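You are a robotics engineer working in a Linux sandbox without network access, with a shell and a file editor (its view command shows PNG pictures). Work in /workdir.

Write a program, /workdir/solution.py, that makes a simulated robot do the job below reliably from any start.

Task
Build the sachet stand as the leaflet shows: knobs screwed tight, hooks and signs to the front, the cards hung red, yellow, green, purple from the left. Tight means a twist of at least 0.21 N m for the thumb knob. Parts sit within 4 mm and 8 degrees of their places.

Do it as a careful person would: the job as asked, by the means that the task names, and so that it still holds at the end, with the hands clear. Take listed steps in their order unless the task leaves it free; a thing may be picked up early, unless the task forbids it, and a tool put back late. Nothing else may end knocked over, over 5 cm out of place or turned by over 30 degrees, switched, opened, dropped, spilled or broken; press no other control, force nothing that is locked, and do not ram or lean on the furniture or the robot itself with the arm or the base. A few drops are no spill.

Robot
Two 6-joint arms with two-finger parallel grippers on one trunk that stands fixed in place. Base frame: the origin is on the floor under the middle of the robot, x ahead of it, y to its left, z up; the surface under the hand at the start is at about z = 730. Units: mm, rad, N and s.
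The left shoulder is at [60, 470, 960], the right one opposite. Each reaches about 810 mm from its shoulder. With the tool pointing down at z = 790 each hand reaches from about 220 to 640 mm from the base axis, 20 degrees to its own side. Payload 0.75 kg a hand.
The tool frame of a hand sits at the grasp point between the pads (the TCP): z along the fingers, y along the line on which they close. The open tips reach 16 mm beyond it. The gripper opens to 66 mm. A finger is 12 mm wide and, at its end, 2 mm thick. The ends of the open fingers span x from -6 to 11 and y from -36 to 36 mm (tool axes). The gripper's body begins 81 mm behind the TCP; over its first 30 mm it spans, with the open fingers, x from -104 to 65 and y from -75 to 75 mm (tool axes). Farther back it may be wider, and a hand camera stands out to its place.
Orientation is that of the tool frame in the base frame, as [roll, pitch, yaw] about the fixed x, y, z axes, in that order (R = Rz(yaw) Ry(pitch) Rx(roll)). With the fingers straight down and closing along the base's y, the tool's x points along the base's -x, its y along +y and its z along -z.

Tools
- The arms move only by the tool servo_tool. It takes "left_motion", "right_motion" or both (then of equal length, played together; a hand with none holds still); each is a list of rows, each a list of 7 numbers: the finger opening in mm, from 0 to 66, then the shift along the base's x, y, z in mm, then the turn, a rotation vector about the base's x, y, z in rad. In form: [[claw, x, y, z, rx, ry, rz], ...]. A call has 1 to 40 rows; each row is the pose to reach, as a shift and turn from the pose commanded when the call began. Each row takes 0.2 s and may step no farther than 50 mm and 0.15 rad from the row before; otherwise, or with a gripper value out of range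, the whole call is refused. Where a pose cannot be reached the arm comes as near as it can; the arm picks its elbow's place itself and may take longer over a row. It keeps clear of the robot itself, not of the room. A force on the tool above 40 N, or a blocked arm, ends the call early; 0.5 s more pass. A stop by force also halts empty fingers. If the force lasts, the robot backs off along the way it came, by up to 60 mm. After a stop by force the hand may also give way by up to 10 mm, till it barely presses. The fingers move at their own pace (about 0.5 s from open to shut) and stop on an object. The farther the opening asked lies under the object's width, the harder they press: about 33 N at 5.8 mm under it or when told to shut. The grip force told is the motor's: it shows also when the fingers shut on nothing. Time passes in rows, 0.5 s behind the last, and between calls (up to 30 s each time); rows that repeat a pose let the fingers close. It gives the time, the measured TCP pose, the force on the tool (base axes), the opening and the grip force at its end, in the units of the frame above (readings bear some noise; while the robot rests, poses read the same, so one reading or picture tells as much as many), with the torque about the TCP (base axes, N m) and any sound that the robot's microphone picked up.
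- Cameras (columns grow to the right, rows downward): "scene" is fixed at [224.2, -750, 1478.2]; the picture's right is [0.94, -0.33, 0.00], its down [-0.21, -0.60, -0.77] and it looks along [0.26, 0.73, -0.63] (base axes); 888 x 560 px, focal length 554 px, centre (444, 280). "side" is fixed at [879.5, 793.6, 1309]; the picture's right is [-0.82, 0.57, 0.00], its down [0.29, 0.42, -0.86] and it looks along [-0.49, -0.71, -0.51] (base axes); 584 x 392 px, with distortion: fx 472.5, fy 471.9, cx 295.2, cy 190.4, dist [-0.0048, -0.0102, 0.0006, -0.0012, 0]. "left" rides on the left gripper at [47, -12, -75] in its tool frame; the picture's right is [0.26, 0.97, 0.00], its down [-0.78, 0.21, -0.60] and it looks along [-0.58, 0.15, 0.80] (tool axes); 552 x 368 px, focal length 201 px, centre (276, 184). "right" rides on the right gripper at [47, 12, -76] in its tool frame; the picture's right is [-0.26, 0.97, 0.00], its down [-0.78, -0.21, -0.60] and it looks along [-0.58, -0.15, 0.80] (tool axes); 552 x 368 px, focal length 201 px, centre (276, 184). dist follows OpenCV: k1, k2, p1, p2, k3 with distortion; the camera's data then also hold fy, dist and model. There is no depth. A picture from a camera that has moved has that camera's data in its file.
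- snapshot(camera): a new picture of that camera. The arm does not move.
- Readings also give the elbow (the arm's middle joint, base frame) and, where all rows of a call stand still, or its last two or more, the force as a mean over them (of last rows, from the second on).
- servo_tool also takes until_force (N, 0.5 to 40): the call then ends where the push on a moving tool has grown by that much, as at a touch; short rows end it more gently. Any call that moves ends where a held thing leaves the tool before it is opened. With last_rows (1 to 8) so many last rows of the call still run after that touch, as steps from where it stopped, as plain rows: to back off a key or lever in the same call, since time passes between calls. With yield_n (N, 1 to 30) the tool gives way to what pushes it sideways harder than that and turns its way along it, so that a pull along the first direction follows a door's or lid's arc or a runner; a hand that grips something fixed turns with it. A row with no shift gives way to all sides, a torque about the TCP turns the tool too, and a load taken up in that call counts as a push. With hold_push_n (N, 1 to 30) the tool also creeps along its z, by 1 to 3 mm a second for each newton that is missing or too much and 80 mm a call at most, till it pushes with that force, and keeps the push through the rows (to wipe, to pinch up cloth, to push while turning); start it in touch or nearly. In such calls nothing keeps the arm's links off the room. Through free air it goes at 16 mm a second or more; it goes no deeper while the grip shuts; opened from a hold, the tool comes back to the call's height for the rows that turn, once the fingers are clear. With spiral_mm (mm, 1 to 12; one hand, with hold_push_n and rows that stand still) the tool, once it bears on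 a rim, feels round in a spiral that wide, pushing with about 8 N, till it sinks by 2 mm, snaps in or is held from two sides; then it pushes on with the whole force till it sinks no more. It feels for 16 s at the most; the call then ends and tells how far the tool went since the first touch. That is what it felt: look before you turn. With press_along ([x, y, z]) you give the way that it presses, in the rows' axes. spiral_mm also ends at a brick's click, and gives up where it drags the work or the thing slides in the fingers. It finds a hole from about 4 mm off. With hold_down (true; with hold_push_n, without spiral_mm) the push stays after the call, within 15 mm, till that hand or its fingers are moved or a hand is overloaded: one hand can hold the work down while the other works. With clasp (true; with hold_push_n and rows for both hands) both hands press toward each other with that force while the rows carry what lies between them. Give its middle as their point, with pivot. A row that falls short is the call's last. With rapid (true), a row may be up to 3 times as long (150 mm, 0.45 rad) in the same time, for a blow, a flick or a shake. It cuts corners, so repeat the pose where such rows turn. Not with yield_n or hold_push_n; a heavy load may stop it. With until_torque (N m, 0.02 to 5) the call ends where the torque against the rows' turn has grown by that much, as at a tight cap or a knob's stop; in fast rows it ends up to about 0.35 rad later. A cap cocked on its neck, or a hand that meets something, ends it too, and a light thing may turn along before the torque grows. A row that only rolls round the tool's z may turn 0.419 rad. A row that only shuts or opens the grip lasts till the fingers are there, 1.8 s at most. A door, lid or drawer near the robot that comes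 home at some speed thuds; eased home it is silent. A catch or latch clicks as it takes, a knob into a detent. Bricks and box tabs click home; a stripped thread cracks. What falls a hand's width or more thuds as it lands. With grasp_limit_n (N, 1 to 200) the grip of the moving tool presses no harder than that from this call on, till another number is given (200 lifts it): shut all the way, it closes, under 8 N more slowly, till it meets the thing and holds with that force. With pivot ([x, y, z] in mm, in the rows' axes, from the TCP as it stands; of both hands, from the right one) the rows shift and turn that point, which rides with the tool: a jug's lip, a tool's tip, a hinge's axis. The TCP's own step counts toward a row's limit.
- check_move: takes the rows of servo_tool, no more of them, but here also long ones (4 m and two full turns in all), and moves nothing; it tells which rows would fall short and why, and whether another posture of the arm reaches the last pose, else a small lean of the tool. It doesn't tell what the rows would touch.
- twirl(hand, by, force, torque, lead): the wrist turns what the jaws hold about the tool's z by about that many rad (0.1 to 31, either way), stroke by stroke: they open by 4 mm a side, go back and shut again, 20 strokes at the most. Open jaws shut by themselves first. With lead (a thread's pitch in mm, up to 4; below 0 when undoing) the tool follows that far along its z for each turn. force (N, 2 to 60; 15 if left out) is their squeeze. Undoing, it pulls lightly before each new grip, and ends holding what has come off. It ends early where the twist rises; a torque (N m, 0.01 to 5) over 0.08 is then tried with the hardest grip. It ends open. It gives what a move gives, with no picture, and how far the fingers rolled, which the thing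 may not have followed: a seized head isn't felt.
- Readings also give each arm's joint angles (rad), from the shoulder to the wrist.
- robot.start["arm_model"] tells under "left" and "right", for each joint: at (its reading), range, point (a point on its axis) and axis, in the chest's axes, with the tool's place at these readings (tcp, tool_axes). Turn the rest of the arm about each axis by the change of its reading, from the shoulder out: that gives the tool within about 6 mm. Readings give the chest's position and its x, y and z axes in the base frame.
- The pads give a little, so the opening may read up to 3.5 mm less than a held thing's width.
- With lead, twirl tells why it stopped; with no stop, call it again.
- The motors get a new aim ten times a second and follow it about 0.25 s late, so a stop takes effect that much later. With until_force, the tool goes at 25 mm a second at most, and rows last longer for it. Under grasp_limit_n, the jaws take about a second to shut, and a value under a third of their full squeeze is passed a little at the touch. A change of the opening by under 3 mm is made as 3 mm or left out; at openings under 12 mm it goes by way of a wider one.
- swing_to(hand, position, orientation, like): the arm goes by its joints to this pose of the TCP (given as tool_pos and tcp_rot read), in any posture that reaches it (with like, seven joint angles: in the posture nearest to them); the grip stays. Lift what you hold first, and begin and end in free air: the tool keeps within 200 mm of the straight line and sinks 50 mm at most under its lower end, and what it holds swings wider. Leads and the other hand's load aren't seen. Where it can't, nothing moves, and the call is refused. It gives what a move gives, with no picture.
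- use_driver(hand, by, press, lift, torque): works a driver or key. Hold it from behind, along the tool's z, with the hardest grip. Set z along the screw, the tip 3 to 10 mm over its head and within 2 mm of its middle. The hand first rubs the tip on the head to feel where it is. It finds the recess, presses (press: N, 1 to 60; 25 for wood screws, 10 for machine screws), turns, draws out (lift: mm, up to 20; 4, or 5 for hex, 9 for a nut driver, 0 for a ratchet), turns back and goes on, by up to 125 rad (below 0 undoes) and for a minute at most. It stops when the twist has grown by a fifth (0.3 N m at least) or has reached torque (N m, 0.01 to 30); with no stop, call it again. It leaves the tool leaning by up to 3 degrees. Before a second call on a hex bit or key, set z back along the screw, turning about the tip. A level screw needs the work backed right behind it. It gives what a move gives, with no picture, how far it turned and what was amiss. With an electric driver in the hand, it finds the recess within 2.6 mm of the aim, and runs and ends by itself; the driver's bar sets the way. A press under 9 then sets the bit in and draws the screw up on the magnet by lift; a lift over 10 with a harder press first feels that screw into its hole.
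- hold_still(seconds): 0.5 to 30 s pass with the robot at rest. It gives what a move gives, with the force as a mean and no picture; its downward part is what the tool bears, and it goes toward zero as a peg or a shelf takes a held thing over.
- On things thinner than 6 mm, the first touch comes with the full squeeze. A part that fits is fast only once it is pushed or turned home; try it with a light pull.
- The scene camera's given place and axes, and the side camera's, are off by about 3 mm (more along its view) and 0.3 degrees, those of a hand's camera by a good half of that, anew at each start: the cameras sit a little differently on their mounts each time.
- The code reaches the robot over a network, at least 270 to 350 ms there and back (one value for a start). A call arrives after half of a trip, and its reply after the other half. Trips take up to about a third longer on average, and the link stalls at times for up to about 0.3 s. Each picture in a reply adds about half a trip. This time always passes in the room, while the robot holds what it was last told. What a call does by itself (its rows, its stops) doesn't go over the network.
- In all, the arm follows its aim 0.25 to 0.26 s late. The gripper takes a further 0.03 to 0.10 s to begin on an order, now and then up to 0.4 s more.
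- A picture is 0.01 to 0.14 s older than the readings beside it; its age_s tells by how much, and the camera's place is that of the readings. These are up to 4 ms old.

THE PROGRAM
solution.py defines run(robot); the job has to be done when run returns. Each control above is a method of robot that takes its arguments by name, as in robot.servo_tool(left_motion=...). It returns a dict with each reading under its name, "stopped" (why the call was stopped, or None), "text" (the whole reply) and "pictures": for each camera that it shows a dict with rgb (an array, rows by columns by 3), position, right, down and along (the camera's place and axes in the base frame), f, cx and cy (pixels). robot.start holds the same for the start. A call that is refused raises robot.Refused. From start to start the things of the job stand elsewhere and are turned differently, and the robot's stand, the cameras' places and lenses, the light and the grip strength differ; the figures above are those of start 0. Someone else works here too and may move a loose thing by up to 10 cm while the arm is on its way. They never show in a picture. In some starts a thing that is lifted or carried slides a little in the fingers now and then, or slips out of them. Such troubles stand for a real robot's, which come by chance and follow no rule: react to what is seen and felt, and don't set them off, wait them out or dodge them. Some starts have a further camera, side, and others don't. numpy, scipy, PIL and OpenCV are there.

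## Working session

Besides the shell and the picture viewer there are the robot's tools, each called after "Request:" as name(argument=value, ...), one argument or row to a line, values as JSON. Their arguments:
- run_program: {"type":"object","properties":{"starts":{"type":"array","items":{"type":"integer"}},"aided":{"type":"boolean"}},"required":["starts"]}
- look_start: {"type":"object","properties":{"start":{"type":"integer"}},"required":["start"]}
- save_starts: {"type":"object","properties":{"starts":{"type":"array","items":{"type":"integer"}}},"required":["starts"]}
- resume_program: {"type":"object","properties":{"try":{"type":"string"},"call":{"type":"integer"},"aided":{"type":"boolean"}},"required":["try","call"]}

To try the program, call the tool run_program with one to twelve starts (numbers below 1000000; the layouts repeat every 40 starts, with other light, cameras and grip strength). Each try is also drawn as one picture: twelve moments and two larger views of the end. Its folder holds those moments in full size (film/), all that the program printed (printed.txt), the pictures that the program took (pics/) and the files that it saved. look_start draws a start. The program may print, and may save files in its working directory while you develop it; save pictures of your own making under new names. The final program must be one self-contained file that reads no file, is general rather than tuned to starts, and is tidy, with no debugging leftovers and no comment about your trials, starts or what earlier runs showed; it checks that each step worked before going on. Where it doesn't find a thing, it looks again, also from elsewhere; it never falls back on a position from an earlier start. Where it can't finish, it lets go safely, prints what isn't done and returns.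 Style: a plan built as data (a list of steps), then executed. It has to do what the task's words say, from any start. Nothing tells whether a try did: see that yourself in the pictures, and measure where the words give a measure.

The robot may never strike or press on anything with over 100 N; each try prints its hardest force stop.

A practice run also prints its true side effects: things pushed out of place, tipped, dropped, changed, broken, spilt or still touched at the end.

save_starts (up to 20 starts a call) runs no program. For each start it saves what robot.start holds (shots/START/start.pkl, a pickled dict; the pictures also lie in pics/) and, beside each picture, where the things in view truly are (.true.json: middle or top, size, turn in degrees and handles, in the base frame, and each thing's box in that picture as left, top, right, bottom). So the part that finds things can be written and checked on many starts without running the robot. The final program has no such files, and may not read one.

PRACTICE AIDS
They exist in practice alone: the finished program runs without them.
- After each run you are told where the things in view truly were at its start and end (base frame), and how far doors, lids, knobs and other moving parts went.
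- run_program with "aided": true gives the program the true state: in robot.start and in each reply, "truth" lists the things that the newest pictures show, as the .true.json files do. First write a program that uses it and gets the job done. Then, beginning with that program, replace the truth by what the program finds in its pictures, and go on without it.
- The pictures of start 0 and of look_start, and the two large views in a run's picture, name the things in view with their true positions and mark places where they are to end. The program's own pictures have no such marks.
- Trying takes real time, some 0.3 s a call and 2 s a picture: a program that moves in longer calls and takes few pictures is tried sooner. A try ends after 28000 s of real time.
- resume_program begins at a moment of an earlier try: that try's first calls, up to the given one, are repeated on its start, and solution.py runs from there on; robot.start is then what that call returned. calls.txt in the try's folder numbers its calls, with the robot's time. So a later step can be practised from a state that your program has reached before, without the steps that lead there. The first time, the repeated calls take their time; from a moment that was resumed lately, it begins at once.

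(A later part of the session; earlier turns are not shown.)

```bash
cd /workdir; cat src/g_arm.py src/j_hands.py
```

```text
# ---------------------------------------------------------------- one arm: its errors and its friction

OFFSET_DOUBT = rad([1.3, 1.3, 1.6, 3, 3, 3])
FLEX_DOUBT = rad([0, 1.0, 1.0, 0.8, 0.8, 0])
WANDER = rad([0.22, 0.22, 0.28, 0.5, 0.5, 0.5])
USUAL_FRICTION = rad([[0, 0, 0.15, 0], [0, 0, 0.3, 0.8], [0, 0, 0.2, 0.2], [0, 0, 0.15, 0], [0, 0, 0.17, 0], [0, 0, 0.1, 0]])
FRICTION_DOUBT = rad([[.04, 0, .07, 0], [.15, .8, .15, .5], [.12, .5, .1, .15], [.06, .25, .07, 0], [.08, .25, .07, 0], [.05, 0, .05, 0]])
SLIP = rad(0.17)
STIFFNESS = 1000.0 * np.array([150, 140, 150, 55, 60, 14])


def read_pose(reading, hand):
    return pose(reading[hand + "_tool_pos"], Rotation.from_euler("xyz", reading[hand + "_tcp_rot"]).as_matrix())


def camera_pose(data):
    return pose(data["position"], Rotation.from_matrix(np.c_[data["right"], data["down"], data["along"]]).as_matrix())


class Arm:
    """The readings q are off from the true joint angles by errors that the pictures bring to light.

    A moving joint comes to rest short of its command by its sag, plus or minus its play. Both have a fixed part and
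    one that grows with the load, and all four are learnt.
    """

    def __init__(self, hand, estimate, start):
        self.hand, self.tool, self.estimate = hand, hand + " tool", estimate
        self.columns = estimate.grow(np.r_[OFFSET_DOUBT, FLEX_DOUBT, WANDER, 1.5, 1.5, 1.5])
        self.errors = np.zeros(21)
        estimate.arms[self.tool] = self
        self.q, self.load = None, None
        self.read(start)
        self.command, self.in_step = read_pose(start, hand), False
        self.opening, self.held, self.taken, self.grasp = min(self.gap, 66.0), None, None, 0.0
        self.friction, self.friction_doubt = USUAL_FRICTION.copy(), np.array([np.diag(d ** 2) for d in FRICTION_DOUBT])
        self.doubt_sag(0.6)

    def read(self, reading):
        angles = np.array(reading[self.hand + "_joint angles"])[[0, 1, 3, 4, 5, 6]]
        other = inverse(self.hand, read_pose(reading, self.hand))
        self.note(angles + (other - angles) / 2 * (np.abs(other - angles).max() < 0.01))
        self.gap, self.squeeze = reading[self.hand + "_finger_gap"], reading[self.hand + "_grasp_force"]
        self.force = np.array(reading[self.hand + "_wrist_force"])
        self.twist = -read_pose(reading, self.hand)[:3, 2] @ reading[self.hand + "_torque"]

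    def note(self, q):
        """Takes a new reading; the farther the joints went, the less is known of their passing errors."""
        if self.q is not None:
            way = np.abs(q - self.q)
            keep = np.exp(-(way.sum() / 6 + way) / 1.2 - 0.04 * np.minimum(way / rad(0.5), 1) - 0.002)
            rows, P = slice(self.columns.start + 12, self.columns.start + 18), self.estimate.P
            P[rows] *= keep[:, None]
            P[:, rows] *= keep
            P[rows, rows] += np.diag(WANDER ** 2 * (1 - keep ** 2))
            self.errors[12:18] *= keep
        self.q, self.load = q, gravity_load(self.hand, q)

    def deviation(self, load, errors):
        return errors[:6] + errors[6:12] * load + errors[12:18]

    def true_pose(self, step=None):
        errors = self.errors if step is None else self.errors + step[self.columns]
        return shifted(forward(self.hand, self.q + self.deviation(self.load, errors)), errors[18:])

    def twists(self):
        J = jacobian(self.hand, self.q + self.deviation(self.load, self.errors), -self.errors[18:])
        return np.hstack([J, J * self.load, J, np.eye(6)[:, :3]])

    def solve(self, T):
        """The readings at which the tool truly has this pose."""
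        q = inverse(self.hand, shifted(T, -self.errors[18:]))
        return q - self.deviation(gravity_load(self.hand, q), self.errors)

    def pose_at(self, q):
        return shifted(forward(self.hand, q + self.deviation(gravity_load(self.hand, q), self.errors)), self.errors[18:])

    def boxes(self, q, gap):
        """The room that the arm truly takes at these readings; the gripper's boxes come first."""
        upper, fore, tool = links(self.hand, q + self.deviation(self.load, self.errors))[:3]
        parts = [placed(tool, gripper_boxes(gap)), placed(fore, FOREARM_BOXES), placed(upper, UPPER_ARM_BOXES)]
        if self.held:
            parts.append(placed(tool @ self.estimate.relative(self.held, self.tool), SHAPES[self.held].boxes))
        return placed(pose(self.errors[18:]), np.concatenate(parts))

    def lead(self, q, way=0.0):
        """How far beyond these readings the command must lie for joints that go this way; for no way, to hold still."""
        load = gravity_load(self.hand, q)
        sag, loaded_sag, play, loaded_play = self.friction.T
        return sag + loaded_sag * load + way * np.maximum(play + loaded_play * np.abs(load), rad(0.04))

    def pressing(self, point, force):
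        """What to add to the joint commands for a point of the tool to press with this force."""
        return jacobian(self.hand, self.q, apply(forward(self.hand, self.q), point))[:3].T @ force / STIFFNESS

    def doubt_sag(self, degrees):
        """Forgets the fixed part of the sag, which also stands for any error in the command that is on record."""
        self.friction[:, 0], self.friction_doubt[:, 0], self.friction_doubt[:, :, 0] = 0, 0, 0
        self.friction_doubt[:, 0, 0] = FRICTION_DOUBT[:, 0] ** 2 + rad(degrees) ** 2

    def commands(self, path):
        """Joint commands under which the readings follow a path, and the way each joint was going at its end."""
        commands, way = [], np.zeros(6)
        steps = np.diff(path, axis=0, prepend=[self.q])
        moving = np.abs(steps).sum(0) > 0.6 * SLIP
        for q, step in zip(path, steps):
            way = np.where(moving & (np.abs(step) > 1e-5), np.sign(step), way)
            commands.append(q + self.lead(q, way))
        return commands, way

    def learn(self, before, command, way):
        """Corrects the friction figures by where a free move came to rest."""
        travel = self.q - before
        way = np.where((way == 0) & (np.abs(travel) > 0.4 * SLIP), np.sign(travel), way)
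        drift = min(np.abs(travel).sum(), 1) * (1 if self.in_step else 5) + 0.15
        for j in range(6):
            C = self.friction_doubt[j] + np.diag([drift * FRICTION_DOUBT[j, 0], 0, 0.2 * FRICTION_DOUBT[j, 2], 0]) ** 2
            a = np.array([1, self.load[j], way[j], way[j] * abs(self.load[j])])
            misfit = command[j] - self.q[j] - a @ self.friction[j]
            if way[j] and (abs(travel[j]) > 0.4 * SLIP or misfit * way[j] > 0):
                gain = C @ a / (a @ C @ a + SLIP ** 2)
                self.friction[j] += gain * np.clip(misfit, -rad(2), rad(2))
                C = C - np.outer(gain, a @ C)
            self.friction_doubt[j] = C
        if self.in_step:
            self.friction[:, 0] = np.clip(self.friction[:, 0], -2 * FRICTION_DOUBT[:, 0], 2 * FRICTION_DOUBT[:, 0])

    def fewest_joints(self, T, point, tolerance):
        """Readings that bring the tool near a close pose. Each joint that moves slips a little, so few are moved.

        The tolerance is a matrix that scales the misfit of the point and of the turn to one.
        """
        now = self.true_pose()
        wanted = tolerance @ np.r_[apply(T, point) - apply(now, point), difference(now, T)[1]]
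        J = tolerance @ jacobian(self.hand, self.q, apply(forward(self.hand, self.q), point))
        best, least = np.zeros(6), wanted @ wanted
        for code in range(1, 64):
            chosen = np.array([code >> j & 1 for j in range(6)], bool)
            step = np.zeros(6)
            step[chosen] = np.linalg.solve(J[:, chosen].T @ J[:, chosen] + 1e-3 * np.eye(chosen.sum()), J[:, chosen].T @ wanted)
            cost = np.sum((wanted - J @ step) ** 2) + SLIP ** 2 * np.sum(J[:, chosen] ** 2)
            if cost < least and np.abs(step[chosen]).min() > 0.8 * SLIP:
                best, least = step, cost
        return self.q + best, float(np.sqrt(wanted @ wanted))


# ---------------------------------------------------------------- taking hold and letting go

PAD, STANDOFF = np.array([2.5, 0, 5.0]), 27.0


def grip_at(point, closing, approach):
    """The tool's pose in a thing's frame, with the middle of the pads at that point."""
    y, z = unit(closing), unit(approach)
    R = np.c_[np.cross(y, z), y, z]
    return pose(point - R @ PAD, R)


def backed(T, distance):
    return T @ pose((0, 0, -distance))


class Hands(Survey):
    def near(self, name, radius=260):
        """The things around one thing, itself first."""
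        middle = self.pose(name)[:3, 3]
        return [name] + [n for n in self.things() if n != name and norm(self.pose(n)[:2, 3] - middle[:2]) < radius]

    def standing_off(self, hand, name, T, distance):
        """Readings up to that far back from a tool pose, as the arm's length and the room allow."""
        arm, obstacles = self.arms[hand], self.obstacles(hand, [name, OTHER[hand]])
        for far in np.arange(distance, STANDOFF, -9):
            q = arm.solve(within_reach(hand, backed(T, far)))
            if joint_room(q) > 0.02 and self.clearance(hand, [q], obstacles, arm.opening)[0] > 6:
                return q
        return arm.solve(backed(T, STANDOFF))

    def reach_for(self, hand, name, grip, opening):
        """Brings the open fingers round a thing."""
        arm = self.arms[hand]
        arm.opening = opening
        self.travel(hand, arm.pose_at(self.standing_off(hand, name, self.pose(name) @ grip, 2 * STANDOFF)))
        picture = self.snap(hand)
        self.roll_call(picture)
        self.verify([picture], name, self.near(name), spread(10, 2, 1, 6))
        self.slide(hand, backed(self.pose(name) @ grip, STANDOFF))
        self.look(hand, self.near(name))
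        self.settle(hand, backed(self.pose(name) @ grip, STANDOFF), tolerance(2, 5, 2, axis=arm.true_pose()[:3, 2]), PAD, 2)
        self.slide(hand, self.pose(name) @ grip, 8)
        if self.settle(hand, self.pose(name) @ grip, tolerance(1.3, 1.5, 2, axis=arm.true_pose()[:3, 2]), PAD, 3) > 4:
            raise Lost(name, "keeps the fingers off")

    def back_off(self, hand, name):
        """Draws the open fingers straight back from a thing, and then a little farther."""
        start = self.arms[hand].true_pose()
        path = self.line(hand, backed(start, STANDOFF), 9)
        self.follow(hand, path + list(np.linspace(path[-1], self.standing_off(hand, name, start, 1.8 * STANDOFF), 3)[1:]))

    def take(self, hand, name, grip):
        """Closes the fingers on a thing; from then on it rides with the tool, flat between the pads."""
        arm, estimate = self.arms[hand], self.estimate
        self.reach_for(hand, name, grip.skew @ grip.pose, grip.opening)
        if not max(grip.width - 3.6, 0.4 * grip.width) < self.fingers(hand, 0) < grip.width + 2.5:
            raise Lost(name, "is not between the fingers")
        estimate.frames[name].base = estimate.frames[name].base @ grip.skew
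        estimate.attach(name, arm.tool)
        arm.held, arm.grasp = name, arm.gap
        self.align_with_pads(hand, grip.pose)
        arm.taken = estimate.relative(name, arm.tool)

    def align_with_pads(self, hand, grip):
        arm, estimate = self.arms[hand], self.estimate
        name, pads = arm.held, pose(PAD)
        estimate.loosen(name, [0.5, 3, 0.5, rad(5), rad(1.2), rad(5)], grip @ pads)
        for _ in range(2):
            off = inv(pads) @ estimate.relative(name, arm.tool) @ grip @ pads
            A = np.zeros((6, len(estimate.P)))
            A[:, estimate.frames[name].columns] = adjoint(inv(grip @ pads))
            estimate.observe(A[1::2], -np.r_[off[:3, 3], rotvec(off[:3, :3])][1::2], [0.25, rad(0.7), rad(0.7)])

    def tool_for(self, hand, T):
        """The tool's pose at which the held thing has this pose."""
        arm = self.arms[hand]
        return T @ inv(self.estimate.relative(arm.held, arm.tool))
```

```bash
cd /workdir; cat src/h_cell.py
```

```text
# ---------------------------------------------------------------- moving and looking

STRAIGHT = 1.05
MOUNTING = spread(2.5, 0.25, 4.5)


class Trouble(Exception):
    """A step did not go as it should."""


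class NoWay(Trouble):
    """An arm cannot get somewhere."""


class Stuck(Trouble):
    """A part does not come out of its seat."""


class Lost(Trouble):
    """A thing is not where it was taken to be."""

    def __init__(self, name, how="is not where it was"):
        super().__init__(f"the {name} {how}")
        self.name = name


def tolerance(across, along, tilt, spin=None, axis=Z):
    """A matrix that scales a misfit to one: mm across and along an axis, degrees away from it and about it."""
    lengthwise = np.outer(unit(axis), unit(axis))
    crosswise, out = np.eye(3) - lengthwise, np.zeros((6, 6))
    out[:3, :3] = crosswise / across + lengthwise / along
    out[3:, 3:] = crosswise / rad(tilt) + lengthwise / rad(tilt if spin is None else spin)
    return out


def between(A, B, share, point=(0, 0, 0)):
    """A pose on the way from A to B, along which a point that rides with them goes straight."""
    R = turn(share * difference(A, B)[1]) @ A[:3, :3]
    return pose((1 - share) * apply(A, point) + share * apply(B, point) - R @ np.asarray(point, float), R)


class Cell:
    """The robot, and the estimate of it and of the things around it."""

    def __init__(self, robot):
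        self.robot, self.estimate = robot, Estimate()
        self.arms = {hand: Arm(hand, self.estimate, robot.start) for hand in HANDS}
        self.grey, self.fixed, self.views, self.unsurveyed = {}, np.zeros((0, 5, 3)), [], set(TRAYS)
        self.random, self.overviews = np.random.default_rng(1), sorted(set(robot.start["pictures"]) - set(HANDS))
        for camera, data in robot.start["pictures"].items():
            self.grey[camera] = grey_level(data["rgb"])
            if camera in HANDS:
                self.calibrate(self.arms[camera], data)
            else:
                self.estimate.put(camera, None, camera_pose(data), MOUNTING)

    def calibrate(self, arm, data):
        """Finds where a hand's camera sits from the outline of that hand's fingers."""
        self.estimate.put(arm.hand, arm.tool, inv(arm.command) @ camera_pose(data), spread(1.6, 0.2, 2.3))
        self.estimate.put("fingers", arm.tool, np.eye(4), spread(0.15, 0.05), fingers_shape(arm.gap))
        fit = self.estimate.fit(Picture(arm.hand, data, self.grey[arm.hand]), ["fingers"])
        if fit.share > 0.6:
            self.estimate.accept(fit)
        self.estimate.frames["fingers"].shape = None

    def pose(self, name):
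        return self.estimate.pose(name)

    def things(self):
        return [name for name, frame in self.estimate.frames.items() if frame.shape and frame.shown]

    # ------------------------------------------------------------ commands

    def call(self, control, **arguments):
        reply = getattr(self.robot, control)(**arguments)
        for arm in self.arms.values():
            arm.read(reply)
        for hand, arm in self.arms.items():
            if arm.held and arm.opening == 0 and arm.gap < 0.4 * arm.grasp:
                self.lose_step(hand)
                raise Lost(self.release(hand, None), "slipped out of the fingers")
        return reply

    def release(self, hand, parent):
        arm = self.arms[hand]
        name, arm.held = arm.held, None
        self.estimate.attach(name, parent)
        return name

    def send(self, hand, commands, **options):
        """Plays joint commands, one a row; steps that are too long for a row are divided. Tells why it stopped early."""
        arm, poses = self.arms[hand], []
        for q in commands:
            last, T = poses[-1] if poses else arm.command, forward(hand, q)
            shift, swing = difference(last, T)
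            count = int(max(norm(shift) / 48, norm(swing) / 0.145)) + 1
            poses += [between(last, T, (i + 1) / count) for i in range(count)]
        for first in range(0, len(poses), 40):
            part = poses[first:first + 40]
            rows = [[float(v) for v in np.r_[(arm.opening, *difference(arm.command, T))]] for T in part]
            reply = self.call("servo_tool", **{hand + "_motion": rows}, **options)
            arm.command = part[-1]
            if reply["stopped"] or "out of reach" in reply["text"]:
                self.lose_step(hand)
                return reply["stopped"] or "it fell short"
        return None

    def lose_step(self, hand):
        """After a call that moved the command by itself, takes it to lie where the arm rests."""
        arm = self.arms[hand]
        arm.doubt_sag(1.0)
        arm.command, arm.in_step = forward(hand, arm.q), False

    def regain_step(self, hand):
        """Sets the command anew as a whole pose, the one that holds the arm where it is."""
        arm = self.arms[hand]
        sag = arm.lead(arm.q) - arm.friction[:, 0]
        T = forward(hand, arm.q + sag)
        try:
            self.call("swing_to", hand=hand, position=T[:3, 3].tolist(), like=np.insert(arm.q, 2, 0).tolist(),
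                      orientation=Rotation.from_matrix(T[:3, :3]).as_euler("xyz").tolist())
        except self.robot.Refused:
            return
        arm.command, arm.in_step = T, True
        arm.doubt_sag(0)

    def follow(self, hand, path):
        """Moves the readings along a path through free air, then eases the command so that the joints do not creep.

        An arm that is nearly straight reads its own friction as a large force; after such a stop it goes on more slowly.
        """
        arm = self.arms[hand]
        for _ in range(4):
            before, (commands, way) = arm.q, arm.commands(path)
            stopped = self.send(hand, [*commands, commands[-1], commands[-1], path[-1] + arm.lead(path[-1])])
            if not stopped:
                return arm.learn(before, commands[-1], way)
            if "force" not in stopped or arm.q[2] > STRAIGHT:
                break
            path = [arm.q, *path[min(np.abs(np.array(path) - arm.q).sum(1).argmin() + 1, len(path) - 1):]]
            path = [q for a, b in zip(path, path[1:]) for q in ([(a + b) / 2, b] if a[2] < STRAIGHT else [b])]
        raise Trouble(f"the {hand} arm was stopped: {stopped}")

    def urge(self, hand, path, extra=0.0):
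        """Follows a path as far as what the tool touches allows; the extra is added to the commands and stays."""
        commands = list(np.array(self.arms[hand].commands(path)[0]) + extra)
        return self.send(hand, commands + commands[-1:])

    def rest(self, hand, rows=1, **options):
        """Commands the arm to where it is, so that it presses on nothing; the fingers go to their opening."""
        arm = self.arms[hand]
        return self.send(hand, [arm.q + arm.lead(arm.q)] * rows, **options)

    def fingers(self, hand, opening, **options):
        arm = self.arms[hand]
        arm.opening = opening
        self.call("servo_tool", **{hand + "_motion": [[float(opening), 0, 0, 0, 0, 0, 0]] * 2}, **options)
        return arm.gap

    def roll(self, hand, angle, **options):
        """Turns the tool about its own axis by the wrist's last joint alone. Tells why it stopped early."""
        arm = self.arms[hand]
        count = int(abs(angle) / (0.4 if arm.in_step else 0.14)) + 1
        rows = [[float(v) for v in np.r_[arm.opening, 0, 0, 0, angle * (i + 1) / count * arm.command[:3, 2]]] for i in range(count)]
        reply = self.call("servo_tool", **{hand + "_motion": (rows + rows[-1:])[:40]}, **options)
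        arm.command = arm.command @ pose(R=Rz(angle * min(40 / count, 1)))
        if reply["stopped"]:
            self.lose_step(hand)
        return reply["stopped"]

    def line(self, hand, T, pace=12.0, point=(0, 0, 0)):
        """Readings along the straight way to a true pose, pace mm apart."""
        arm = self.arms[hand]
        now = arm.true_pose()
        count = int(max(norm(apply(T, point) - apply(now, point)) / pace, norm(difference(now, T)[1]) / (0.006 * pace))) + 1
        path = [arm.solve(between(now, T, (i + 1) / count, point)) for i in range(count)]
        if min(map(joint_room, path)) < -0.02 or np.abs(np.diff([arm.q, *path], axis=0)).max() > 0.6:
            raise NoWay(f"the {hand} arm cannot go straight there")
        return path

    def slide(self, hand, T, pace=12.0, point=(0, 0, 0)):
        self.follow(hand, self.line(hand, T, pace, point))

    def settle(self, hand, T, within, point=(0, 0, 0), tries=5):
        """Nudges the tool toward a close pose until its misfit is within the tolerance; gives the misfit that is left."""
        arm = self.arms[hand]
        for attempt in range(tries + 1):
            q, misfit = arm.fewest_joints(T, point, within)
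            if misfit < 1 or attempt == tries or np.array_equal(q, arm.q):
                return misfit
            count = int(np.abs(q - arm.q).max() / rad(2.5)) + 1
            self.follow(hand, np.linspace(arm.q, q, count + 1)[1:])

    # ------------------------------------------------------------ keeping clear

    def obstacles(self, hand, ignore=()):
        other = self.arms[OTHER[hand]]
        skip = {*ignore, self.arms[hand].held, other.held}
        parts = [placed(self.pose(n), SHAPES[n].boxes) for n in self.things() if n not in skip]
        parts += [placed(self.pose(n), FULL_RACKS[n]) for n in self.things() if n in self.unsurveyed]
        return np.concatenate([TRUNK, self.fixed, *parts, *([] if other.hand in skip else [other.boxes(other.q, other.gap)])])

    def clearance(self, hand, path, obstacles, gap=None):
        """The least distance from the obstacles at each point of a path."""
        arm = self.arms[hand]
        boxes = np.concatenate([arm.boxes(q, arm.gap if gap is None else gap) for q in path])
        return separation(boxes, obstacles).reshape(len(path), -1).min(1)

    def route(self, hand, goal):
        """Corners of a short way in joint space that keeps its distance, less so near ends that lie closer than that."""
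        arm, obstacles, nodes, verdicts = self.arms[hand], self.obstacles(hand), [self.arms[hand].q, goal], {}
        wider = np.zeros(len(arm.boxes(goal, arm.gap)))
        if arm.held:
            wider[len(SLACK):] = 0.05 * np.ptp(corners(SHAPES[arm.held].boxes).reshape(-1, 3), axis=0).max()

        def survey(path):
            boxes = np.concatenate([arm.boxes(q, arm.gap) for q in path])
            return corners(boxes)[:, ::7].reshape(len(path), -1, 2, 3), separation(boxes, obstacles, 56.0).reshape(len(path), -1)

        def clear(path):
            places, room = survey(path)
            away = norm(places[:, None] - ends, axis=4).max(3)
            needed = (np.minimum(room_at_ends - 2, margin / 2.5) + margin / 160 * np.maximum(away - 15, 0)).min(1)
            return bool(np.all(room >= np.minimum(needed, margin * (1 + wider / 38))))

        def passable(i, j):
            if (i, j) not in verdicts:
                path = np.linspace(nodes[i], nodes[j], int(lengths[i, j] / 25) + 2)
                verdicts[i, j] = verdicts[j, i] = all(clear(path[k::4]) for k in (2, 0, 1, 3))
                lengths[i, j] = lengths[j, i] = lengths[i, j] * verdicts[i, j]
            return verdicts[i, j]

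        def detour():
            q = nodes[0] + np.clip(self.random.uniform(-1, 2), 0, 1) * (goal - nodes[0])
            T = arm.pose_at(self.random.choice(nodes) if self.random.random() < 0.3 else q)
            ways = [Z, -T[:3, 2], *(self.random.normal(size=(2, 3)) * 0.7 + Z + unit((shoulder(hand) - T[:3, 3]) * [1, 1, 0]) / 2)]
            return arm.solve(shifted(T, 320 / 12 ** self.random.random() * unit(self.random.choice(ways))))

        ends, room_at_ends = survey(nodes)
        for margin in (38, 38, 38, 28, 20, 14, 10):
            verdicts = {leg: verdict for leg, verdict in verdicts.items() if verdict or margin == 38}
            lengths = np.abs(np.array(nodes)[:, None] - nodes) @ [600, 600, 450, 200, 200, 120] + 80
            for leg in verdicts:
                lengths[leg] *= verdicts[leg]
            while (toward := dijkstra(lengths, indices=1, return_predecessors=True)[1])[0] >= 0:
                way = [0]
                while way[-1] != 1:
                    way.append(toward[way[-1]])
                if all(passable(*leg) for leg in sorted(zip(way, way[1:]), key=min)):
                    return [nodes[i] for i in way[1:]]
            nodes += [q for q in (detour() for _ in range(70)) if joint_room(q) > 0.02 and clear([q])]
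        raise NoWay(f"no clear way for the {hand} arm")

    def travel(self, hand, T, pace=40.0):
        """Takes the tool to a true pose by a clear way."""
        arm = self.arms[hand]
        goal = arm.solve(T)
        if joint_room(goal) < 0:
            raise NoWay(f"the {hand} arm does not reach there")
        if not arm.in_step and self.clearance(hand, [arm.q], self.obstacles(hand))[0] > 20:
            self.regain_step(hand)
        path = [arm.q]
        for corner in self.route(hand, goal):
            a, b = path[-1], corner
            if np.abs(b - a).max() > 1e-6:
                dense = np.array([forward(hand, q) for q in np.linspace(a, b, 9)])
                steps = np.array([list(map(norm, difference(A, B))) for A, B in zip(dense, dense[1:])]).sum(0)
                count = int(1.25 * max(steps[0] / pace, steps[1] / (0.0033 * pace))) + 1
                share = np.linspace(0, 1, count + 1)[1:]
                path += list(a + np.outer(share - 0.12 * np.sin(2 * np.pi * share), b - a))
        self.follow(hand, path[1:] or [goal])

    # ------------------------------------------------------------ pictures

    def snap(self, camera):
        """A new picture. The fixed cameras see the same again and again, which must not make them any surer."""
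        if camera in self.overviews:
            self.estimate.loosen(camera, 0.25 * MOUNTING)
        return self.picture(camera, self.robot.snapshot(camera=camera)["pictures"][camera])

    def picture(self, camera, data):
        return self.masked(Picture(camera, data, self.grey[camera]))

    def masked(self, picture):
        """The picture with the arms blocked out."""
        camera, eye, picture.blocked = picture.name, inv(self.pose(picture.name)), 0 * picture.blocked
        for hand, arm in self.arms.items():
            if hand == camera:
                hulls = [apply(arm.true_pose(), (np.array(h) + [0, arm.gap / 2, 0]) * [1, s, 1]) for h in FINGER_OUTLINES for s in (-1, 1)]
            else:
                boxes = arm.boxes(arm.q, arm.gap)[:len(gripper_boxes(0)) + 3]
                boxes[:, 4] += 2
                hulls = corners(boxes)
            for hull in hulls:
                points = apply(eye, hull)
                if hand == camera or points[:, 2].min() > 10:
                    pixels = np.clip(picture.project(points), -9e3, 9e3).astype(np.int32)
                    cv2.fillConvexPoly(picture.blocked, cv2.convexHull(pixels), 1)
        picture.blocked = cv2.dilate(picture.blocked, np.ones((7, 7), np.uint8))
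        return picture

    def look(self, camera, names, picture=None, least=0.45):
        """Fits the named things to a picture; those that it bears out correct the estimate. Gives the fit."""
        picture = picture or self.snap(camera)
        first = self.estimate.fit(picture, names)
        if first.merit < 0.6:
            first = max(first, self.estimate.fit(picture, names, 4), key=lambda fit: fit.merit)
        fit = first
        for _ in range(2):
            good = [n for n in fit.counts if fit.counts[n] >= 5 and fit.support[n] >= least]
            if len(good) == sum(count >= 5 for count in fit.counts.values()) or not good:
                break
            fit = self.estimate.fit(picture, good)
        if good and fit.merit > 0.51:
            self.estimate.accept(fit)
        return Fit(fit.step, fit.shrink, fit.surprise, {**first.support, **fit.support}, {**first.counts, **fit.counts})
```

```bash
cd /workdir; cat src/i_find.py | head -c 29000
```

```text
# ---------------------------------------------------------------- finding things

GAZE = unit([0, -0.33, 1])
VIEWS = [f"view {i}" for i in range(4)]
NUDGE = spread(7, 0, 0, 1.8)


@dataclass
class Rest:
    """One way for a thing to lie: its turn, the height of its middle over the table, and the doubt about both."""
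    attitude: np.ndarray
    height: float
    lift: float = 0.1
    tilts: tuple = (0.05, 0.05)
    yaws: tuple = (-180, 180)


LEVEL = np.eye(3)
RESTS = {
    "foot": [Rest(LEVEL, 25)],
    "left tray": [Rest(LEVEL, 21.5, yaws=(-125, -55))],
    "right tray": [Rest(LEVEL, 19, yaws=(-125, -55))],
    "bar": [Rest(LEVEL, 18, 5, (13, 2.5))],
    "knob": [Rest(LEVEL, 16, 0.3, (0.5, 0.5), (0, 45))],
    "post": [Rest(Rx(np.pi / 2), 14, 4, (2, 3))],
    "plate": [], "header": [], "card": [],
    "hook": [Rest(Rx(rad(12)), 17, 3, (6, 2)), Rest(Ry(rad(95)), 17, 5, (6, 8)), Rest(Ry(rad(-95)), 17, 5, (6, 8))]}


@dataclass(eq=False)
class Guess:
    """A pose on a parent, and its doubt in the axes of another pose; the picture is the one that it was found in."""
    parent: str
    base: np.ndarray
    doubt: np.ndarray
    about: np.ndarray = field(default_factory=pose)
    picture: Picture = None


@dataclass
class Suspicion:
    """That a thing has made about this move, with this doubt in the axes of a pose; both are given in its own frame."""
    doubt: np.ndarray
    about: np.ndarray = field(default_factory=pose)
    move: np.ndarray = field(default_factory=pose)
    margin: float = 0.11

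    def raise_about(self, estimate, name):
        estimate.frames[name].base = estimate.frames[name].base @ self.move
        estimate.loosen(name, self.doubt, self.about)


Outlook = namedtuple("Outlook", "cost hand pose way", defaults=(None, None, None))
cost_of = itemgetter(0)


def slants(tilts, apart):
    """Directions that lean from straight down by these degrees, all round."""
    return [Rz(rad(toward)) @ Ry(-rad(tilt)) @ -Z for tilt in tilts for toward in range(0, 360, apart)]


def kind_of(name):
    return next((word for word in name.split() if word in RESTS), name)


def middle_of(name):
    points = corners(SHAPES[name].boxes).reshape(-1, 3)
    return (points.min(0) + points.max(0)) / 2


def discrepancy(name, A, B):
    """How far apart two poses put a thing; a knob looks the same turned, and so does a post."""
    probes = corners(SHAPES[name].boxes[:1])[0] if kind_of(name) != "hook" else WIRE
    probes = probes * (Z if kind_of(name) in ("knob", "post") else 1)
    return norm(apply(A, probes) - apply(B, probes), axis=1).max()


def sweep(picture, eye, name, rest, centre, reach):
    """Scores a thing's colours and edges against a picture at every place and yaw of a patch of table; gives the best."""
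    shape, middle, back = SHAPES[name], middle_of(name), inv(eye)
    size = norm(corners(shape.boxes)[..., :2] - middle[:2], axis=2).max()
    step = float(np.clip(size / 25 + 1.2, 2.5, 9))
    grid = np.stack(np.meshgrid(*(np.arange(-r, r + 1, step) for r in np.broadcast_to(reach, 2)), [0]), -1).reshape(-1, 3)
    shifts, centre = (grid @ back[:3, :3].T).astype(np.float32), np.r_[centre[:2], TABLE + rest.height]
    scale = max(0.6 * step * picture.f / norm(centre - eye[:3, 3]), 1.3)
    kinds, paints = np.unique(shape.samples[:, 12].astype(int)), np.unique(shape.spots[:, 6].astype(int))
    nearness = np.exp(-0.5 * (np.arange(256) / 4 / scale) ** 2) - 0.35
    layers = [(100 * nearness).astype(np.int8)[picture.edge_distance(MATERIALS[m], b)] for m in kinds for b in range(DIRECTIONS)]
    layers += [(100 * cv2.dilate(picture.material(MATERIALS[m]), None) - 60).astype(np.int8) for m in paints]
    layers = np.stack([np.pad(layers.pop(0) * (picture.blocked == 0), 1) for _ in range(len(layers))])
    (width, height), random, found = picture.size + 2, np.random.default_rng(0), []

    def read(points, alive, layer_at):
        points = points.astype(np.float32) + shifts[alive, None]
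        u, v = (points[..., k] / np.maximum(points[..., 2], 10) for k in (0, 1))
        column = np.clip(u * picture.f + picture.centre[0] + 1.5, 0, width - 1).astype(np.int32)
        row = np.clip(v * picture.f + picture.centre[1] + 1.5, 0, height - 1).astype(np.int32)
        return layers.ravel()[(layer_at(u, v) * height + row) * width + column] / 100

    for yaw in np.arange(*rad(rest.yaws), 1.4 * step / size):
        R = Rz(yaw) @ rest.attitude
        T = pose(centre - R @ middle, R)
        C, alive, scores = back @ T, np.arange(len(grid)), np.zeros(len(grid))
        spots, s = shape.turned_to(inv(C)[:3, 3]), facing(picture, name, shape, C)
        if len(spots):
            scores += 0.6 * read(apply(C, spots[:, :3]), alive, lambda u, v: len(kinds) * DIRECTIONS + np.searchsorted(paints, spots[:, 6])).mean(1)
            alive = np.flatnonzero(scores > min(scores.max() - 0.2, np.percentile(scores, 97)))
        s = s.only(~hidden(inv(C)[:3, 3], s.points, shape.solids))
        s = s.only(random.permutation(len(s.points))[:130])
        weights = s.weights * np.where(s.outline, 1, 0.4)
        for some in (slice(20), slice(20, None)):
            t = (s.tangents[some] @ C[:3, :3].T * s.sides[some, None]).astype(np.float32).T
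            first = np.searchsorted(kinds, s.materials[some]) * DIRECTIONS
            bins = lambda u, v: (np.arctan2(u * t[2] - t[0], t[1] - v * t[2]) * DIRECTIONS / 2 / np.pi + DIRECTIONS + 0.5).astype(np.int32)
            scores[alive] += read(apply(C, s.points[some]), alive, lambda u, v: first + bins(u, v) % DIRECTIONS) @ weights[some] / weights.sum()
            alive = alive[np.argsort(-scores[alive])[:len(alive) // 6 + 60]]
        found += [(scores[i], shifted(T, grid[i])) for i in alive[:40]]
    return found, step, size


class Finding(Cell):
    refound, witness = None, ()

    def park(self, hand):
        """Takes a hand out of the other's way."""
        T = leaning((260, -400 * SIDE[hand], 1060))
        if norm(self.arms[hand].true_pose()[:3, 3] - T[:3, 3]) > 60:
            self.travel(hand, T)

    def strain(self, hand, T, gap, obstacles):
        """How ill a tool pose suits an arm; infinite where the arm cannot take it. The fingertips may come close."""
        arm = self.arms[hand]
        q = arm.solve(T)
        if joint_room(q) < 0.02 or q[2] < 0.42:
            return np.inf
        room = separation(arm.boxes(q, gap), obstacles)
        room[:len(SLACK)] += SLACK
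        if room.min() < 3:
            return np.inf
        lacks = [(40, 0.3 - joint_room(q)), (300, 0.06 - joint_room(q)), (25, STRAIGHT - q[2]), (40, 0.75 - q[2]), (10, 0.45 - q[4]),
                 (0.6, 14 - room[2 * len(FINGER):].min()), (0.4, 8 - room.min())]
        return sum(weight * max(lack, 0) for weight, lack in lacks)

    def outlooks(self, hand, point, distance, way, cost):
        """The tool poses at which a hand's camera looks that way at a point, each with its cost."""
        arm, mount = self.arms[hand], self.estimate.frames[hand].base
        level = Rotation.align_vectors([way], [mount[:3, :3] @ GAZE])[0].as_matrix()
        for roll in rad(np.arange(0, 360, 30)):
            R = turn(roll * way) @ level
            T = pose(point - distance * way - R @ mount[:3, 3], R)
            q = arm.solve(T)
            if joint_room(q) > 0.1:
                yield Outlook(cost + 3 * np.abs(q - arm.q).max(), hand, T, way)

    def easiest(self, outlooks, obstacles):
        """The outlook that costs least with its strain; it should keep well clear of its hand's obstacles."""
        best = Outlook(np.inf)
        for cost, hand, T, way in sorted(outlooks, key=cost_of):
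            arm = self.arms[hand]
            if cost < best.cost and (room := self.clearance(hand, [arm.solve(T)], obstacles[hand])[0]) > 21:
                cost += 5 * max(35 - room, 0) + self.strain(hand, T, arm.gap, obstacles[hand])
                best = min(best, Outlook(cost, hand, T, way), key=cost_of)
        return best

    def vantage(self, point, distance, used, hands, wish):
        """Takes a hand's camera to where it sees a point from a direction not yet used."""
        outlooks = []
        for way in (-Z, *slants((18, 35, 50), 45)):
            cost = 0.3 * angle_between(way, wish) + sum(max(40 - angle_between(way, other), 0) for other in used)
            outlooks += [outlook for hand in hands for outlook in self.outlooks(hand, point, distance, way, cost)]
        best = self.easiest(outlooks, {hand: self.obstacles(hand, [OTHER[hand]]) for hand in hands})
        if not best.hand:
            raise Trouble("no camera gets a view there")
        self.park(OTHER[best.hand])
        self.travel(best.hand, best.pose)
        return best

    def keep(self, picture):
        """Holds on to a picture for later searches; a hand's picture gets a frame of its own, where its camera was."""
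        if picture.name in HANDS:
            names = [view.name for view in self.views if view.name not in self.grey]
            name = next((n for n in VIEWS if n not in names), None) or names[0]
            self.estimate.put(name, picture.name, np.eye(4), np.zeros(6))
            self.estimate.attach(name, None)
            picture.name = name
        self.views = [view for view in self.views if view.name != picture.name] + [picture]
        self.look(picture.name, self.things(), picture)

    def view(self, point, distance, used=(), hands=HANDS, wish=-Z):
        outlook = self.vantage(point, distance, used, hands, wish)
        self.keep(self.snap(outlook.hand))
        return outlook.way

    def look_afresh(self):
        self.views = []
        for camera in self.overviews:
            self.keep(self.snap(camera))

    def lineage(self, name):
        """A thing and what it rests on, from the table up."""
        parent = self.estimate.frames[name].parent
        return (self.lineage(parent) if parent in SHAPES else []) + [name]

    def company(self, name):
        """A thing and all that rests on it."""
        return [name] + [n for n in self.things() if name in self.lineage(n)[:-1]]

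    def surroundings(self, name):
        """The room that other things take; a tray or the foot would push the parts aside."""
        others = [n for n in self.things() if name not in self.lineage(n) and (n in BASES or name not in BASES)]
        return np.concatenate([TRUNK, *(placed(self.pose(n), SHAPES[n].boxes) for n in others)])

    def guesses(self, picture, name, centre, reach):
        """The likeliest few poses of a thing that differ from each other and leave room for the other things."""
        others, middle, found, out = self.surroundings(name), middle_of(name), [], []
        for rest in RESTS[kind_of(name)]:
            poses, step, size = sweep(picture, self.pose(picture.name), name, rest, centre, reach)
            doubt, about = np.r_[0.6 * step, 0.6 * step, rest.lift, rad(rest.tilts), step / size], pose(middle, rest.attitude.T)
            found += [(score, Guess(None, T, doubt, about, picture), 3 * step, step + rest.lift) for score, T in poses]
        for score, guess, apart, overlap in sorted(found, key=lambda f: -f[0])[:400]:
            if len(out) < 4 and score > 0.05 and all(discrepancy(name, guess.base, other.base) > apart for other in out):
                if separation(placed(guess.base, SHAPES[name].boxes), others).min() > -2 - overlap:
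                    out.append(guess)
        return out

    def evidence(self, picture, fit):
        """How well a picture bears the fitted things out by their edges and colours: above zero for them, below against."""
        colours = np.concatenate([self.estimate.likeness(picture, name, fit.step) for name in fit.counts])
        weight = min(len(colours), 8)
        share = (12 * fit.share + weight * colours.sum() / max(len(colours), 1)) / (12 + weight)
        return (share - 0.6) * np.sqrt(sum(fit.counts.values()))

    def judge(self, name, guess):
        """Takes a guess for true and fits it to the kept pictures; gives what each of them says to it."""
        estimate, verdicts = self.estimate, []
        estimate.put(name, guess.parent, guess.base, np.zeros(6), SHAPES[name])
        estimate.loosen(name, guess.doubt, guess.about)
        if guess.picture in self.views:
            estimate.ride(name, guess.picture.name)
        for picture in sorted(self.views[::-1], key=lambda view: view is not guess.picture):
            fit = estimate.fit(picture, self.company(name))
            verdicts.append(self.evidence(picture, fit) * (0.6 if picture.name in self.grey else 1))
            if verdicts[-1] > 0:
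                estimate.accept(fit)
            elif sum(verdicts) < -1:
                break
        return np.array(verdicts)

    def decide(self, name, guesses, enough):
        """Keeps the guess that two pictures bear out better than any rival. Gives the best guess's pose, and if it was kept."""
        estimate, trials = self.estimate, []
        if name not in estimate.frames:
            estimate.put(name, None, np.eye(4), np.zeros(6), SHAPES[name])
            estimate.frames[name].shown = False
        before = estimate.save()
        for guess in list(guesses):
            verdicts = self.judge(name, guess)
            if guess.picture and separation(placed(self.pose(name), SHAPES[name].boxes), self.surroundings(name)).min() < -6:
                verdicts = np.array([-2.0])
            trials.append((verdicts.sum() + 1.5 * bool(guess.parent), (verdicts > 0.3).sum(), self.pose(name), estimate.save()))
            estimate.restore(before)
            if verdicts.sum() < -1:
                guesses.remove(guess)
        merit, witnesses, T, after = max(trials, key=lambda trial: trial[0], default=(0, 0, None, None))
        rivals = [m for m, _, U, _ in trials if 9 < discrepancy(name, T, U)
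                  and separation(placed(T, SHAPES[name].boxes), placed(U, SHAPES[name].boxes)).min() < 0]
        kept = merit > enough and witnesses > (enough > 2) and merit - max(rivals, default=0) > enough / 4
        if kept:
            estimate.restore(after)
        return (T if merit > 1 else None), kept

    def locate(self, name, centre, reach, seats=()):
        """Finds a thing in one of some seats or anywhere in a patch of table, looking from elsewhere as long as in doubt."""
        guesses, searched, used = list(seats), [], []
        size = np.ptp(corners(SHAPES[name].boxes).reshape(-1, 3), axis=0).max()
        for attempt in range(6):
            best, kept = self.decide(name, guesses, 3.5) if attempt == 0 and seats else (None, False)
            if not kept:
                for view in self.views[::-1]:
                    if view not in searched and (size > 250 or view.name not in self.grey) and len(guesses) < 10:
                        guesses += self.guesses(view, name, centre, reach)
                        searched.append(view)
                best, kept = self.decide(name, guesses, 3.5 if attempt < 4 else 2)
            if kept:
                return
            aim = np.r_[centre[:2] + 0.5 * np.multiply(reach, ring(0, 0, attempt > 0, 3)[attempt % 3]), TABLE]
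            aim = aim if best is None else apply(best, middle_of(name))
            used.append(self.view(aim, 240 + 0.5 * size if best is not None else 400, used, self.free_hands()))
        raise Trouble(f"the {name} is not to be seen")

    def free_hands(self):
        return [hand for hand in HANDS if not self.arms[hand].held]

    def suspect(self, pictures, name, suspicions):
        """Adds much doubt about a thing where it then fits the pictures clearly better, as it does when it has shifted.

        A picture that the thing fits poorly in any case counts for little.
        """
        estimate, before, trials = self.estimate, self.estimate.save(), []
        for suspicion in (Suspicion(np.zeros(6), margin=0), *suspicions):
            suspicion.raise_about(estimate, name)
            doubted, fits = estimate.save(), []
            for picture in pictures:
                fits.append(estimate.fit(picture, self.company(name), 3 if trials else 1))
                if fits[-1].merit > 0.51:
                    estimate.accept(fits[-1])
            if not trials or self.in_touch(name):
                trials.append(([fit.merit for fit in fits], [sum(fit.counts.values()) for fit in fits], suspicion.margin, doubted))
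            estimate.restore(before)
        merits, counts, margins, states = zip(*trials)
        merits = np.average(merits, 1, np.sqrt(np.min(counts, 0) + 0.01) * np.maximum(np.max(merits, 0) - 0.5, 0.03))
        best = np.argmax(np.r_[merits[0], np.where(merits > 0.6, merits - margins, 0)[1:]])
        estimate.restore(states[best])
        return best > 0

    def in_touch(self, name):
        """A held thing has to be between the pads."""
        pads = [placed(arm.true_pose(), PADS) for arm in self.arms.values() if arm.held == name]
        return all(separation(placed(self.pose(name), SHAPES[name].boxes), pad).min() < 4 for pad in pads)

    def roll_call(self, picture):
        """Makes sure that a picture does not show a tray or the foot to have been moved."""
        estimate = self.estimate
        for name in sorted(set(BASES) & set(self.things()) - {self.refound}):
            T, here, before = self.pose(name), estimate.fit(picture, self.company(name)), estimate.save()
            if here.counts[name] < 30 or here.merit > 0.66:
                continue
            places = [(max(here.merit + 0.15, 0.66), 0.0)]
            for guess in self.guesses(picture, name, apply(T, middle_of(name)), 115):
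                estimate.put(name, None, guess.base, np.zeros(6))
                estimate.loosen(name, guess.doubt, guess.about)
                there = estimate.fit(picture, self.company(name))
                way = discrepancy(name, T, estimate.pose(name, there.step))
                places.append((there.merit * (there.counts[name] >= 30) - 0.05 * (way > 25), way))
                estimate.restore(before)
            if max(places)[1] > 25:
                raise Lost(name, "has been moved")
            if max(places)[1] and picture.name not in self.overviews:
                estimate.loosen(name, NUDGE)

    def borne_out(self, name, pictures):
        return sum(self.evidence(picture, self.estimate.fit(picture, self.company(name))) for picture in pictures)

    def verify(self, pictures, name, marks, doubt):
        """Fits a thing and its neighbours to some pictures, and makes sure that it is there. A post's outline hides its turn."""
        doubt = np.r_[doubt[:5], doubt[5] * (kind_of(name) != "post")]
        self.suspect(pictures, name, [Suspicion(doubt, pose(middle_of(name), self.pose(name)[:3, :3].T))])
        for picture in pictures:
            self.look(picture.name, marks, picture)
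        if self.borne_out(name, pictures) < -1.2 and name != self.refound:
            raise Lost(name)
        self.refound = None

    def settle_on_trays(self):
        """Loose parts that lie on a tray ride with it."""
        for tray, name in product(TRAYS, set(self.things()) - set(BASES)):
            point = apply(self.estimate.relative(name, tray), middle_of(name)) - SHAPES[tray].boxes[0, 0]
            if not self.estimate.frames[name].parent and np.all(np.abs(point[:2]) < SHAPES[tray].boxes[0, 4, :2]):
                self.estimate.attach(name, tray)

    def refind(self, name):
        """Looks afresh for a thing, and for what it lay on, around the place where it was last known."""
        self.view(apply(self.pose(name), middle_of(name)), 340, (), self.free_hands())
        for thing in self.lineage(name):
            frame = self.estimate.frames[thing]
            seat = Guess(frame.parent, frame.base, spread(12, 0.05, 0.1, 4) if thing in BASES else spread(2, 1, 1, 2))
            if thing == name or self.borne_out(thing, self.views) < 1.5:
                self.locate(thing, apply(self.pose(thing), middle_of(thing)), 150, [seat])
        self.settle_on_trays()
        self.refound = name


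# ---------------------------------------------------------------- the first look round

POST_RACK = [Guess("left tray", pose((x, 0, 8)), spread(0.4, 0.5, 0.1, 1)) for x in (-35, 35)]
HOOK_RACK = [Guess("left tray", pose((-30 + 48 * i, -155, 22), Rx(rad(3))), spread(0.4, 1.5, 0.4, 2)) for i in range(4)]
CARD_RACK = [Guess("right tray", pose((x, 125, 8)), spread(0.5, 1, 0.1, 1)) for x in (-96, -32, 32, 96)]
SIGN_RACKS = {name: [Guess("right tray", pose((0, y, 8)), spread(0.4, 1, 0.1, 0.4))] for name, y in (("plate", -90), ("header", 0))}
TABLE_TOP = boxes_from([((150, 1200), (-1500, 1500), (TABLE - 60, TABLE))])
UNSEEN = boxes_from([((230, 1200), (-1500, 1500), (TABLE, 965)), ((560, 1200), (-1500, 1500), (TABLE, 1040))])
BASES = {"right tray": ((450, -380), (170, 230)), "left tray": ((450, 280), (170, 230)), "foot": ((450, -50), (210, 260))}


class Survey(Finding):
    def spot_on(self, name, x, y):
        return apply(self.pose(name), (x, y, 8))

    def forget(self, names):
        for name in set(names) & set(self.things()):
            self.estimate.frames[name].shown = False

    def find_bases(self):
        """Finds the trays and the foot, then the table's edge."""
        for hand in HANDS if self.things() else ():
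            self.park(hand)
        self.forget(BASES)
        self.fixed = np.concatenate([TABLE_TOP, UNSEEN])
        self.look_afresh()
        for name, (centre, reach) in BASES.items():
            self.decide(name, [g for view in self.views for g in self.guesses(view, name, np.array(centre), reach)], 1.5)
        for name in self.overviews + self.things():
            self.estimate.loosen(name, NUDGE if name in BASES else MOUNTING * (name in self.overviews))
        for hand, arm in self.arms.items():
            self.slide(hand, shifted(arm.true_pose(), (1065 - arm.true_pose()[2, 3]) * Z), 30)
        for (name, (centre, reach)), hands in zip(BASES.items(), (["right"], ["left"], HANDS)):
            known = name in self.things()
            self.view(apply(self.pose(name), middle_of(name)) if known else np.r_[centre, TABLE], 420, (), hands)
            self.locate(name, np.array(centre), reach, [Guess(None, self.pose(name), spread(12, 0.05, 0.1, 2))] if known else [])
        self.find_edge()

    def find_edge(self):
        """Finds where the table ends before the trays, and keeps the arms from the leaflet and the rest of the table."""
        trays = np.array([corners(placed(self.pose(n), SHAPES[n].boxes[:1]))[0] for n in TRAYS])
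        front, back, middle = trays[..., 0].min(), trays[..., 0].max(), trays[..., 1].mean()
        guesses = [Guess(None, pose((front - d, middle, TABLE)), [9, 0, 0.3, 0, 0, 0.01]) for d in (20, 45, 70)]
        before, trials = self.estimate.save(), []
        for guess in guesses:
            trials.append((self.judge("edge", guess).sum(), self.pose("edge")[0, 3]))
            self.estimate.restore(before)
        merit, edge = max(trials)
        self.edge = min(edge, front - 10) if merit > 2 else front - 15
        self.fixed = np.concatenate([TABLE_TOP, boxes_from([
            ((back + 40, 1200), (middle - 280, middle + 280), (TABLE, 1020)), ((back + 170, 1200), (-1500, 1500), (TABLE, 1500)),
            ((edge, 1200), (-1500, trays[..., 1].min() - 70), (TABLE, 930)), ((edge, 1200), (trays[..., 1].max() + 260, 1500), (TABLE, 1100))])])

    def survey_right_tray(self):
        centre = self.spot_on("right tray", 0, 20)
        self.view(self.spot_on("right tray", 0, 90) + 60 * Z, 300, (), ["right"], X - Z)
        self.roll_call(self.views[-1])
        self.forget([*SIGN_RACKS, *(colour + " card" for colour in COLOURS)])
        for name, seats in SIGN_RACKS.items():
            self.locate(name, centre, 200, seats)
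        for colour in COLOURS:
            self.locate(colour + " card", centre, 200, CARD_RACK)
        self.unsurveyed.discard("right tray")
        self.settle_on_trays()

    def survey_left_tray(self):
        way = self.view(self.spot_on("left tray", 30, -130), 300, (), ["left"])
        self.view(self.spot_on("left tray", -30, -130), 320, [way], ["left"])
        self.roll_call(self.views[-1])
        self.forget(name for name in SHAPES if kind_of(name) in ("post", "hook", "knob", "bar"))
        for i, seat in enumerate(POST_RACK, 1):
            self.locate(f"post {i}", self.spot_on("left tray", 0, -60), 200, [seat])
        loose = [i for i, seat in enumerate(HOOK_RACK, 1) if not self.decide(f"hook {i}", [seat], 3.5)[1]]
        for i in (1, 2):
            self.locate(f"knob {i}", self.spot_on("left tray", 90, -30), 120)
        self.locate("bar", self.spot_on("left tray", -70, -110), (190, 120))
        for i in loose:
            self.locate(f"hook {i}", apply(self.pose("left tray") @ HOOK_RACK[i - 1].base, middle_of("hook 1")), 120, [HOOK_RACK[i - 1]])
        self.unsurveyed.discard("left tray")
        self.settle_on_trays()
```

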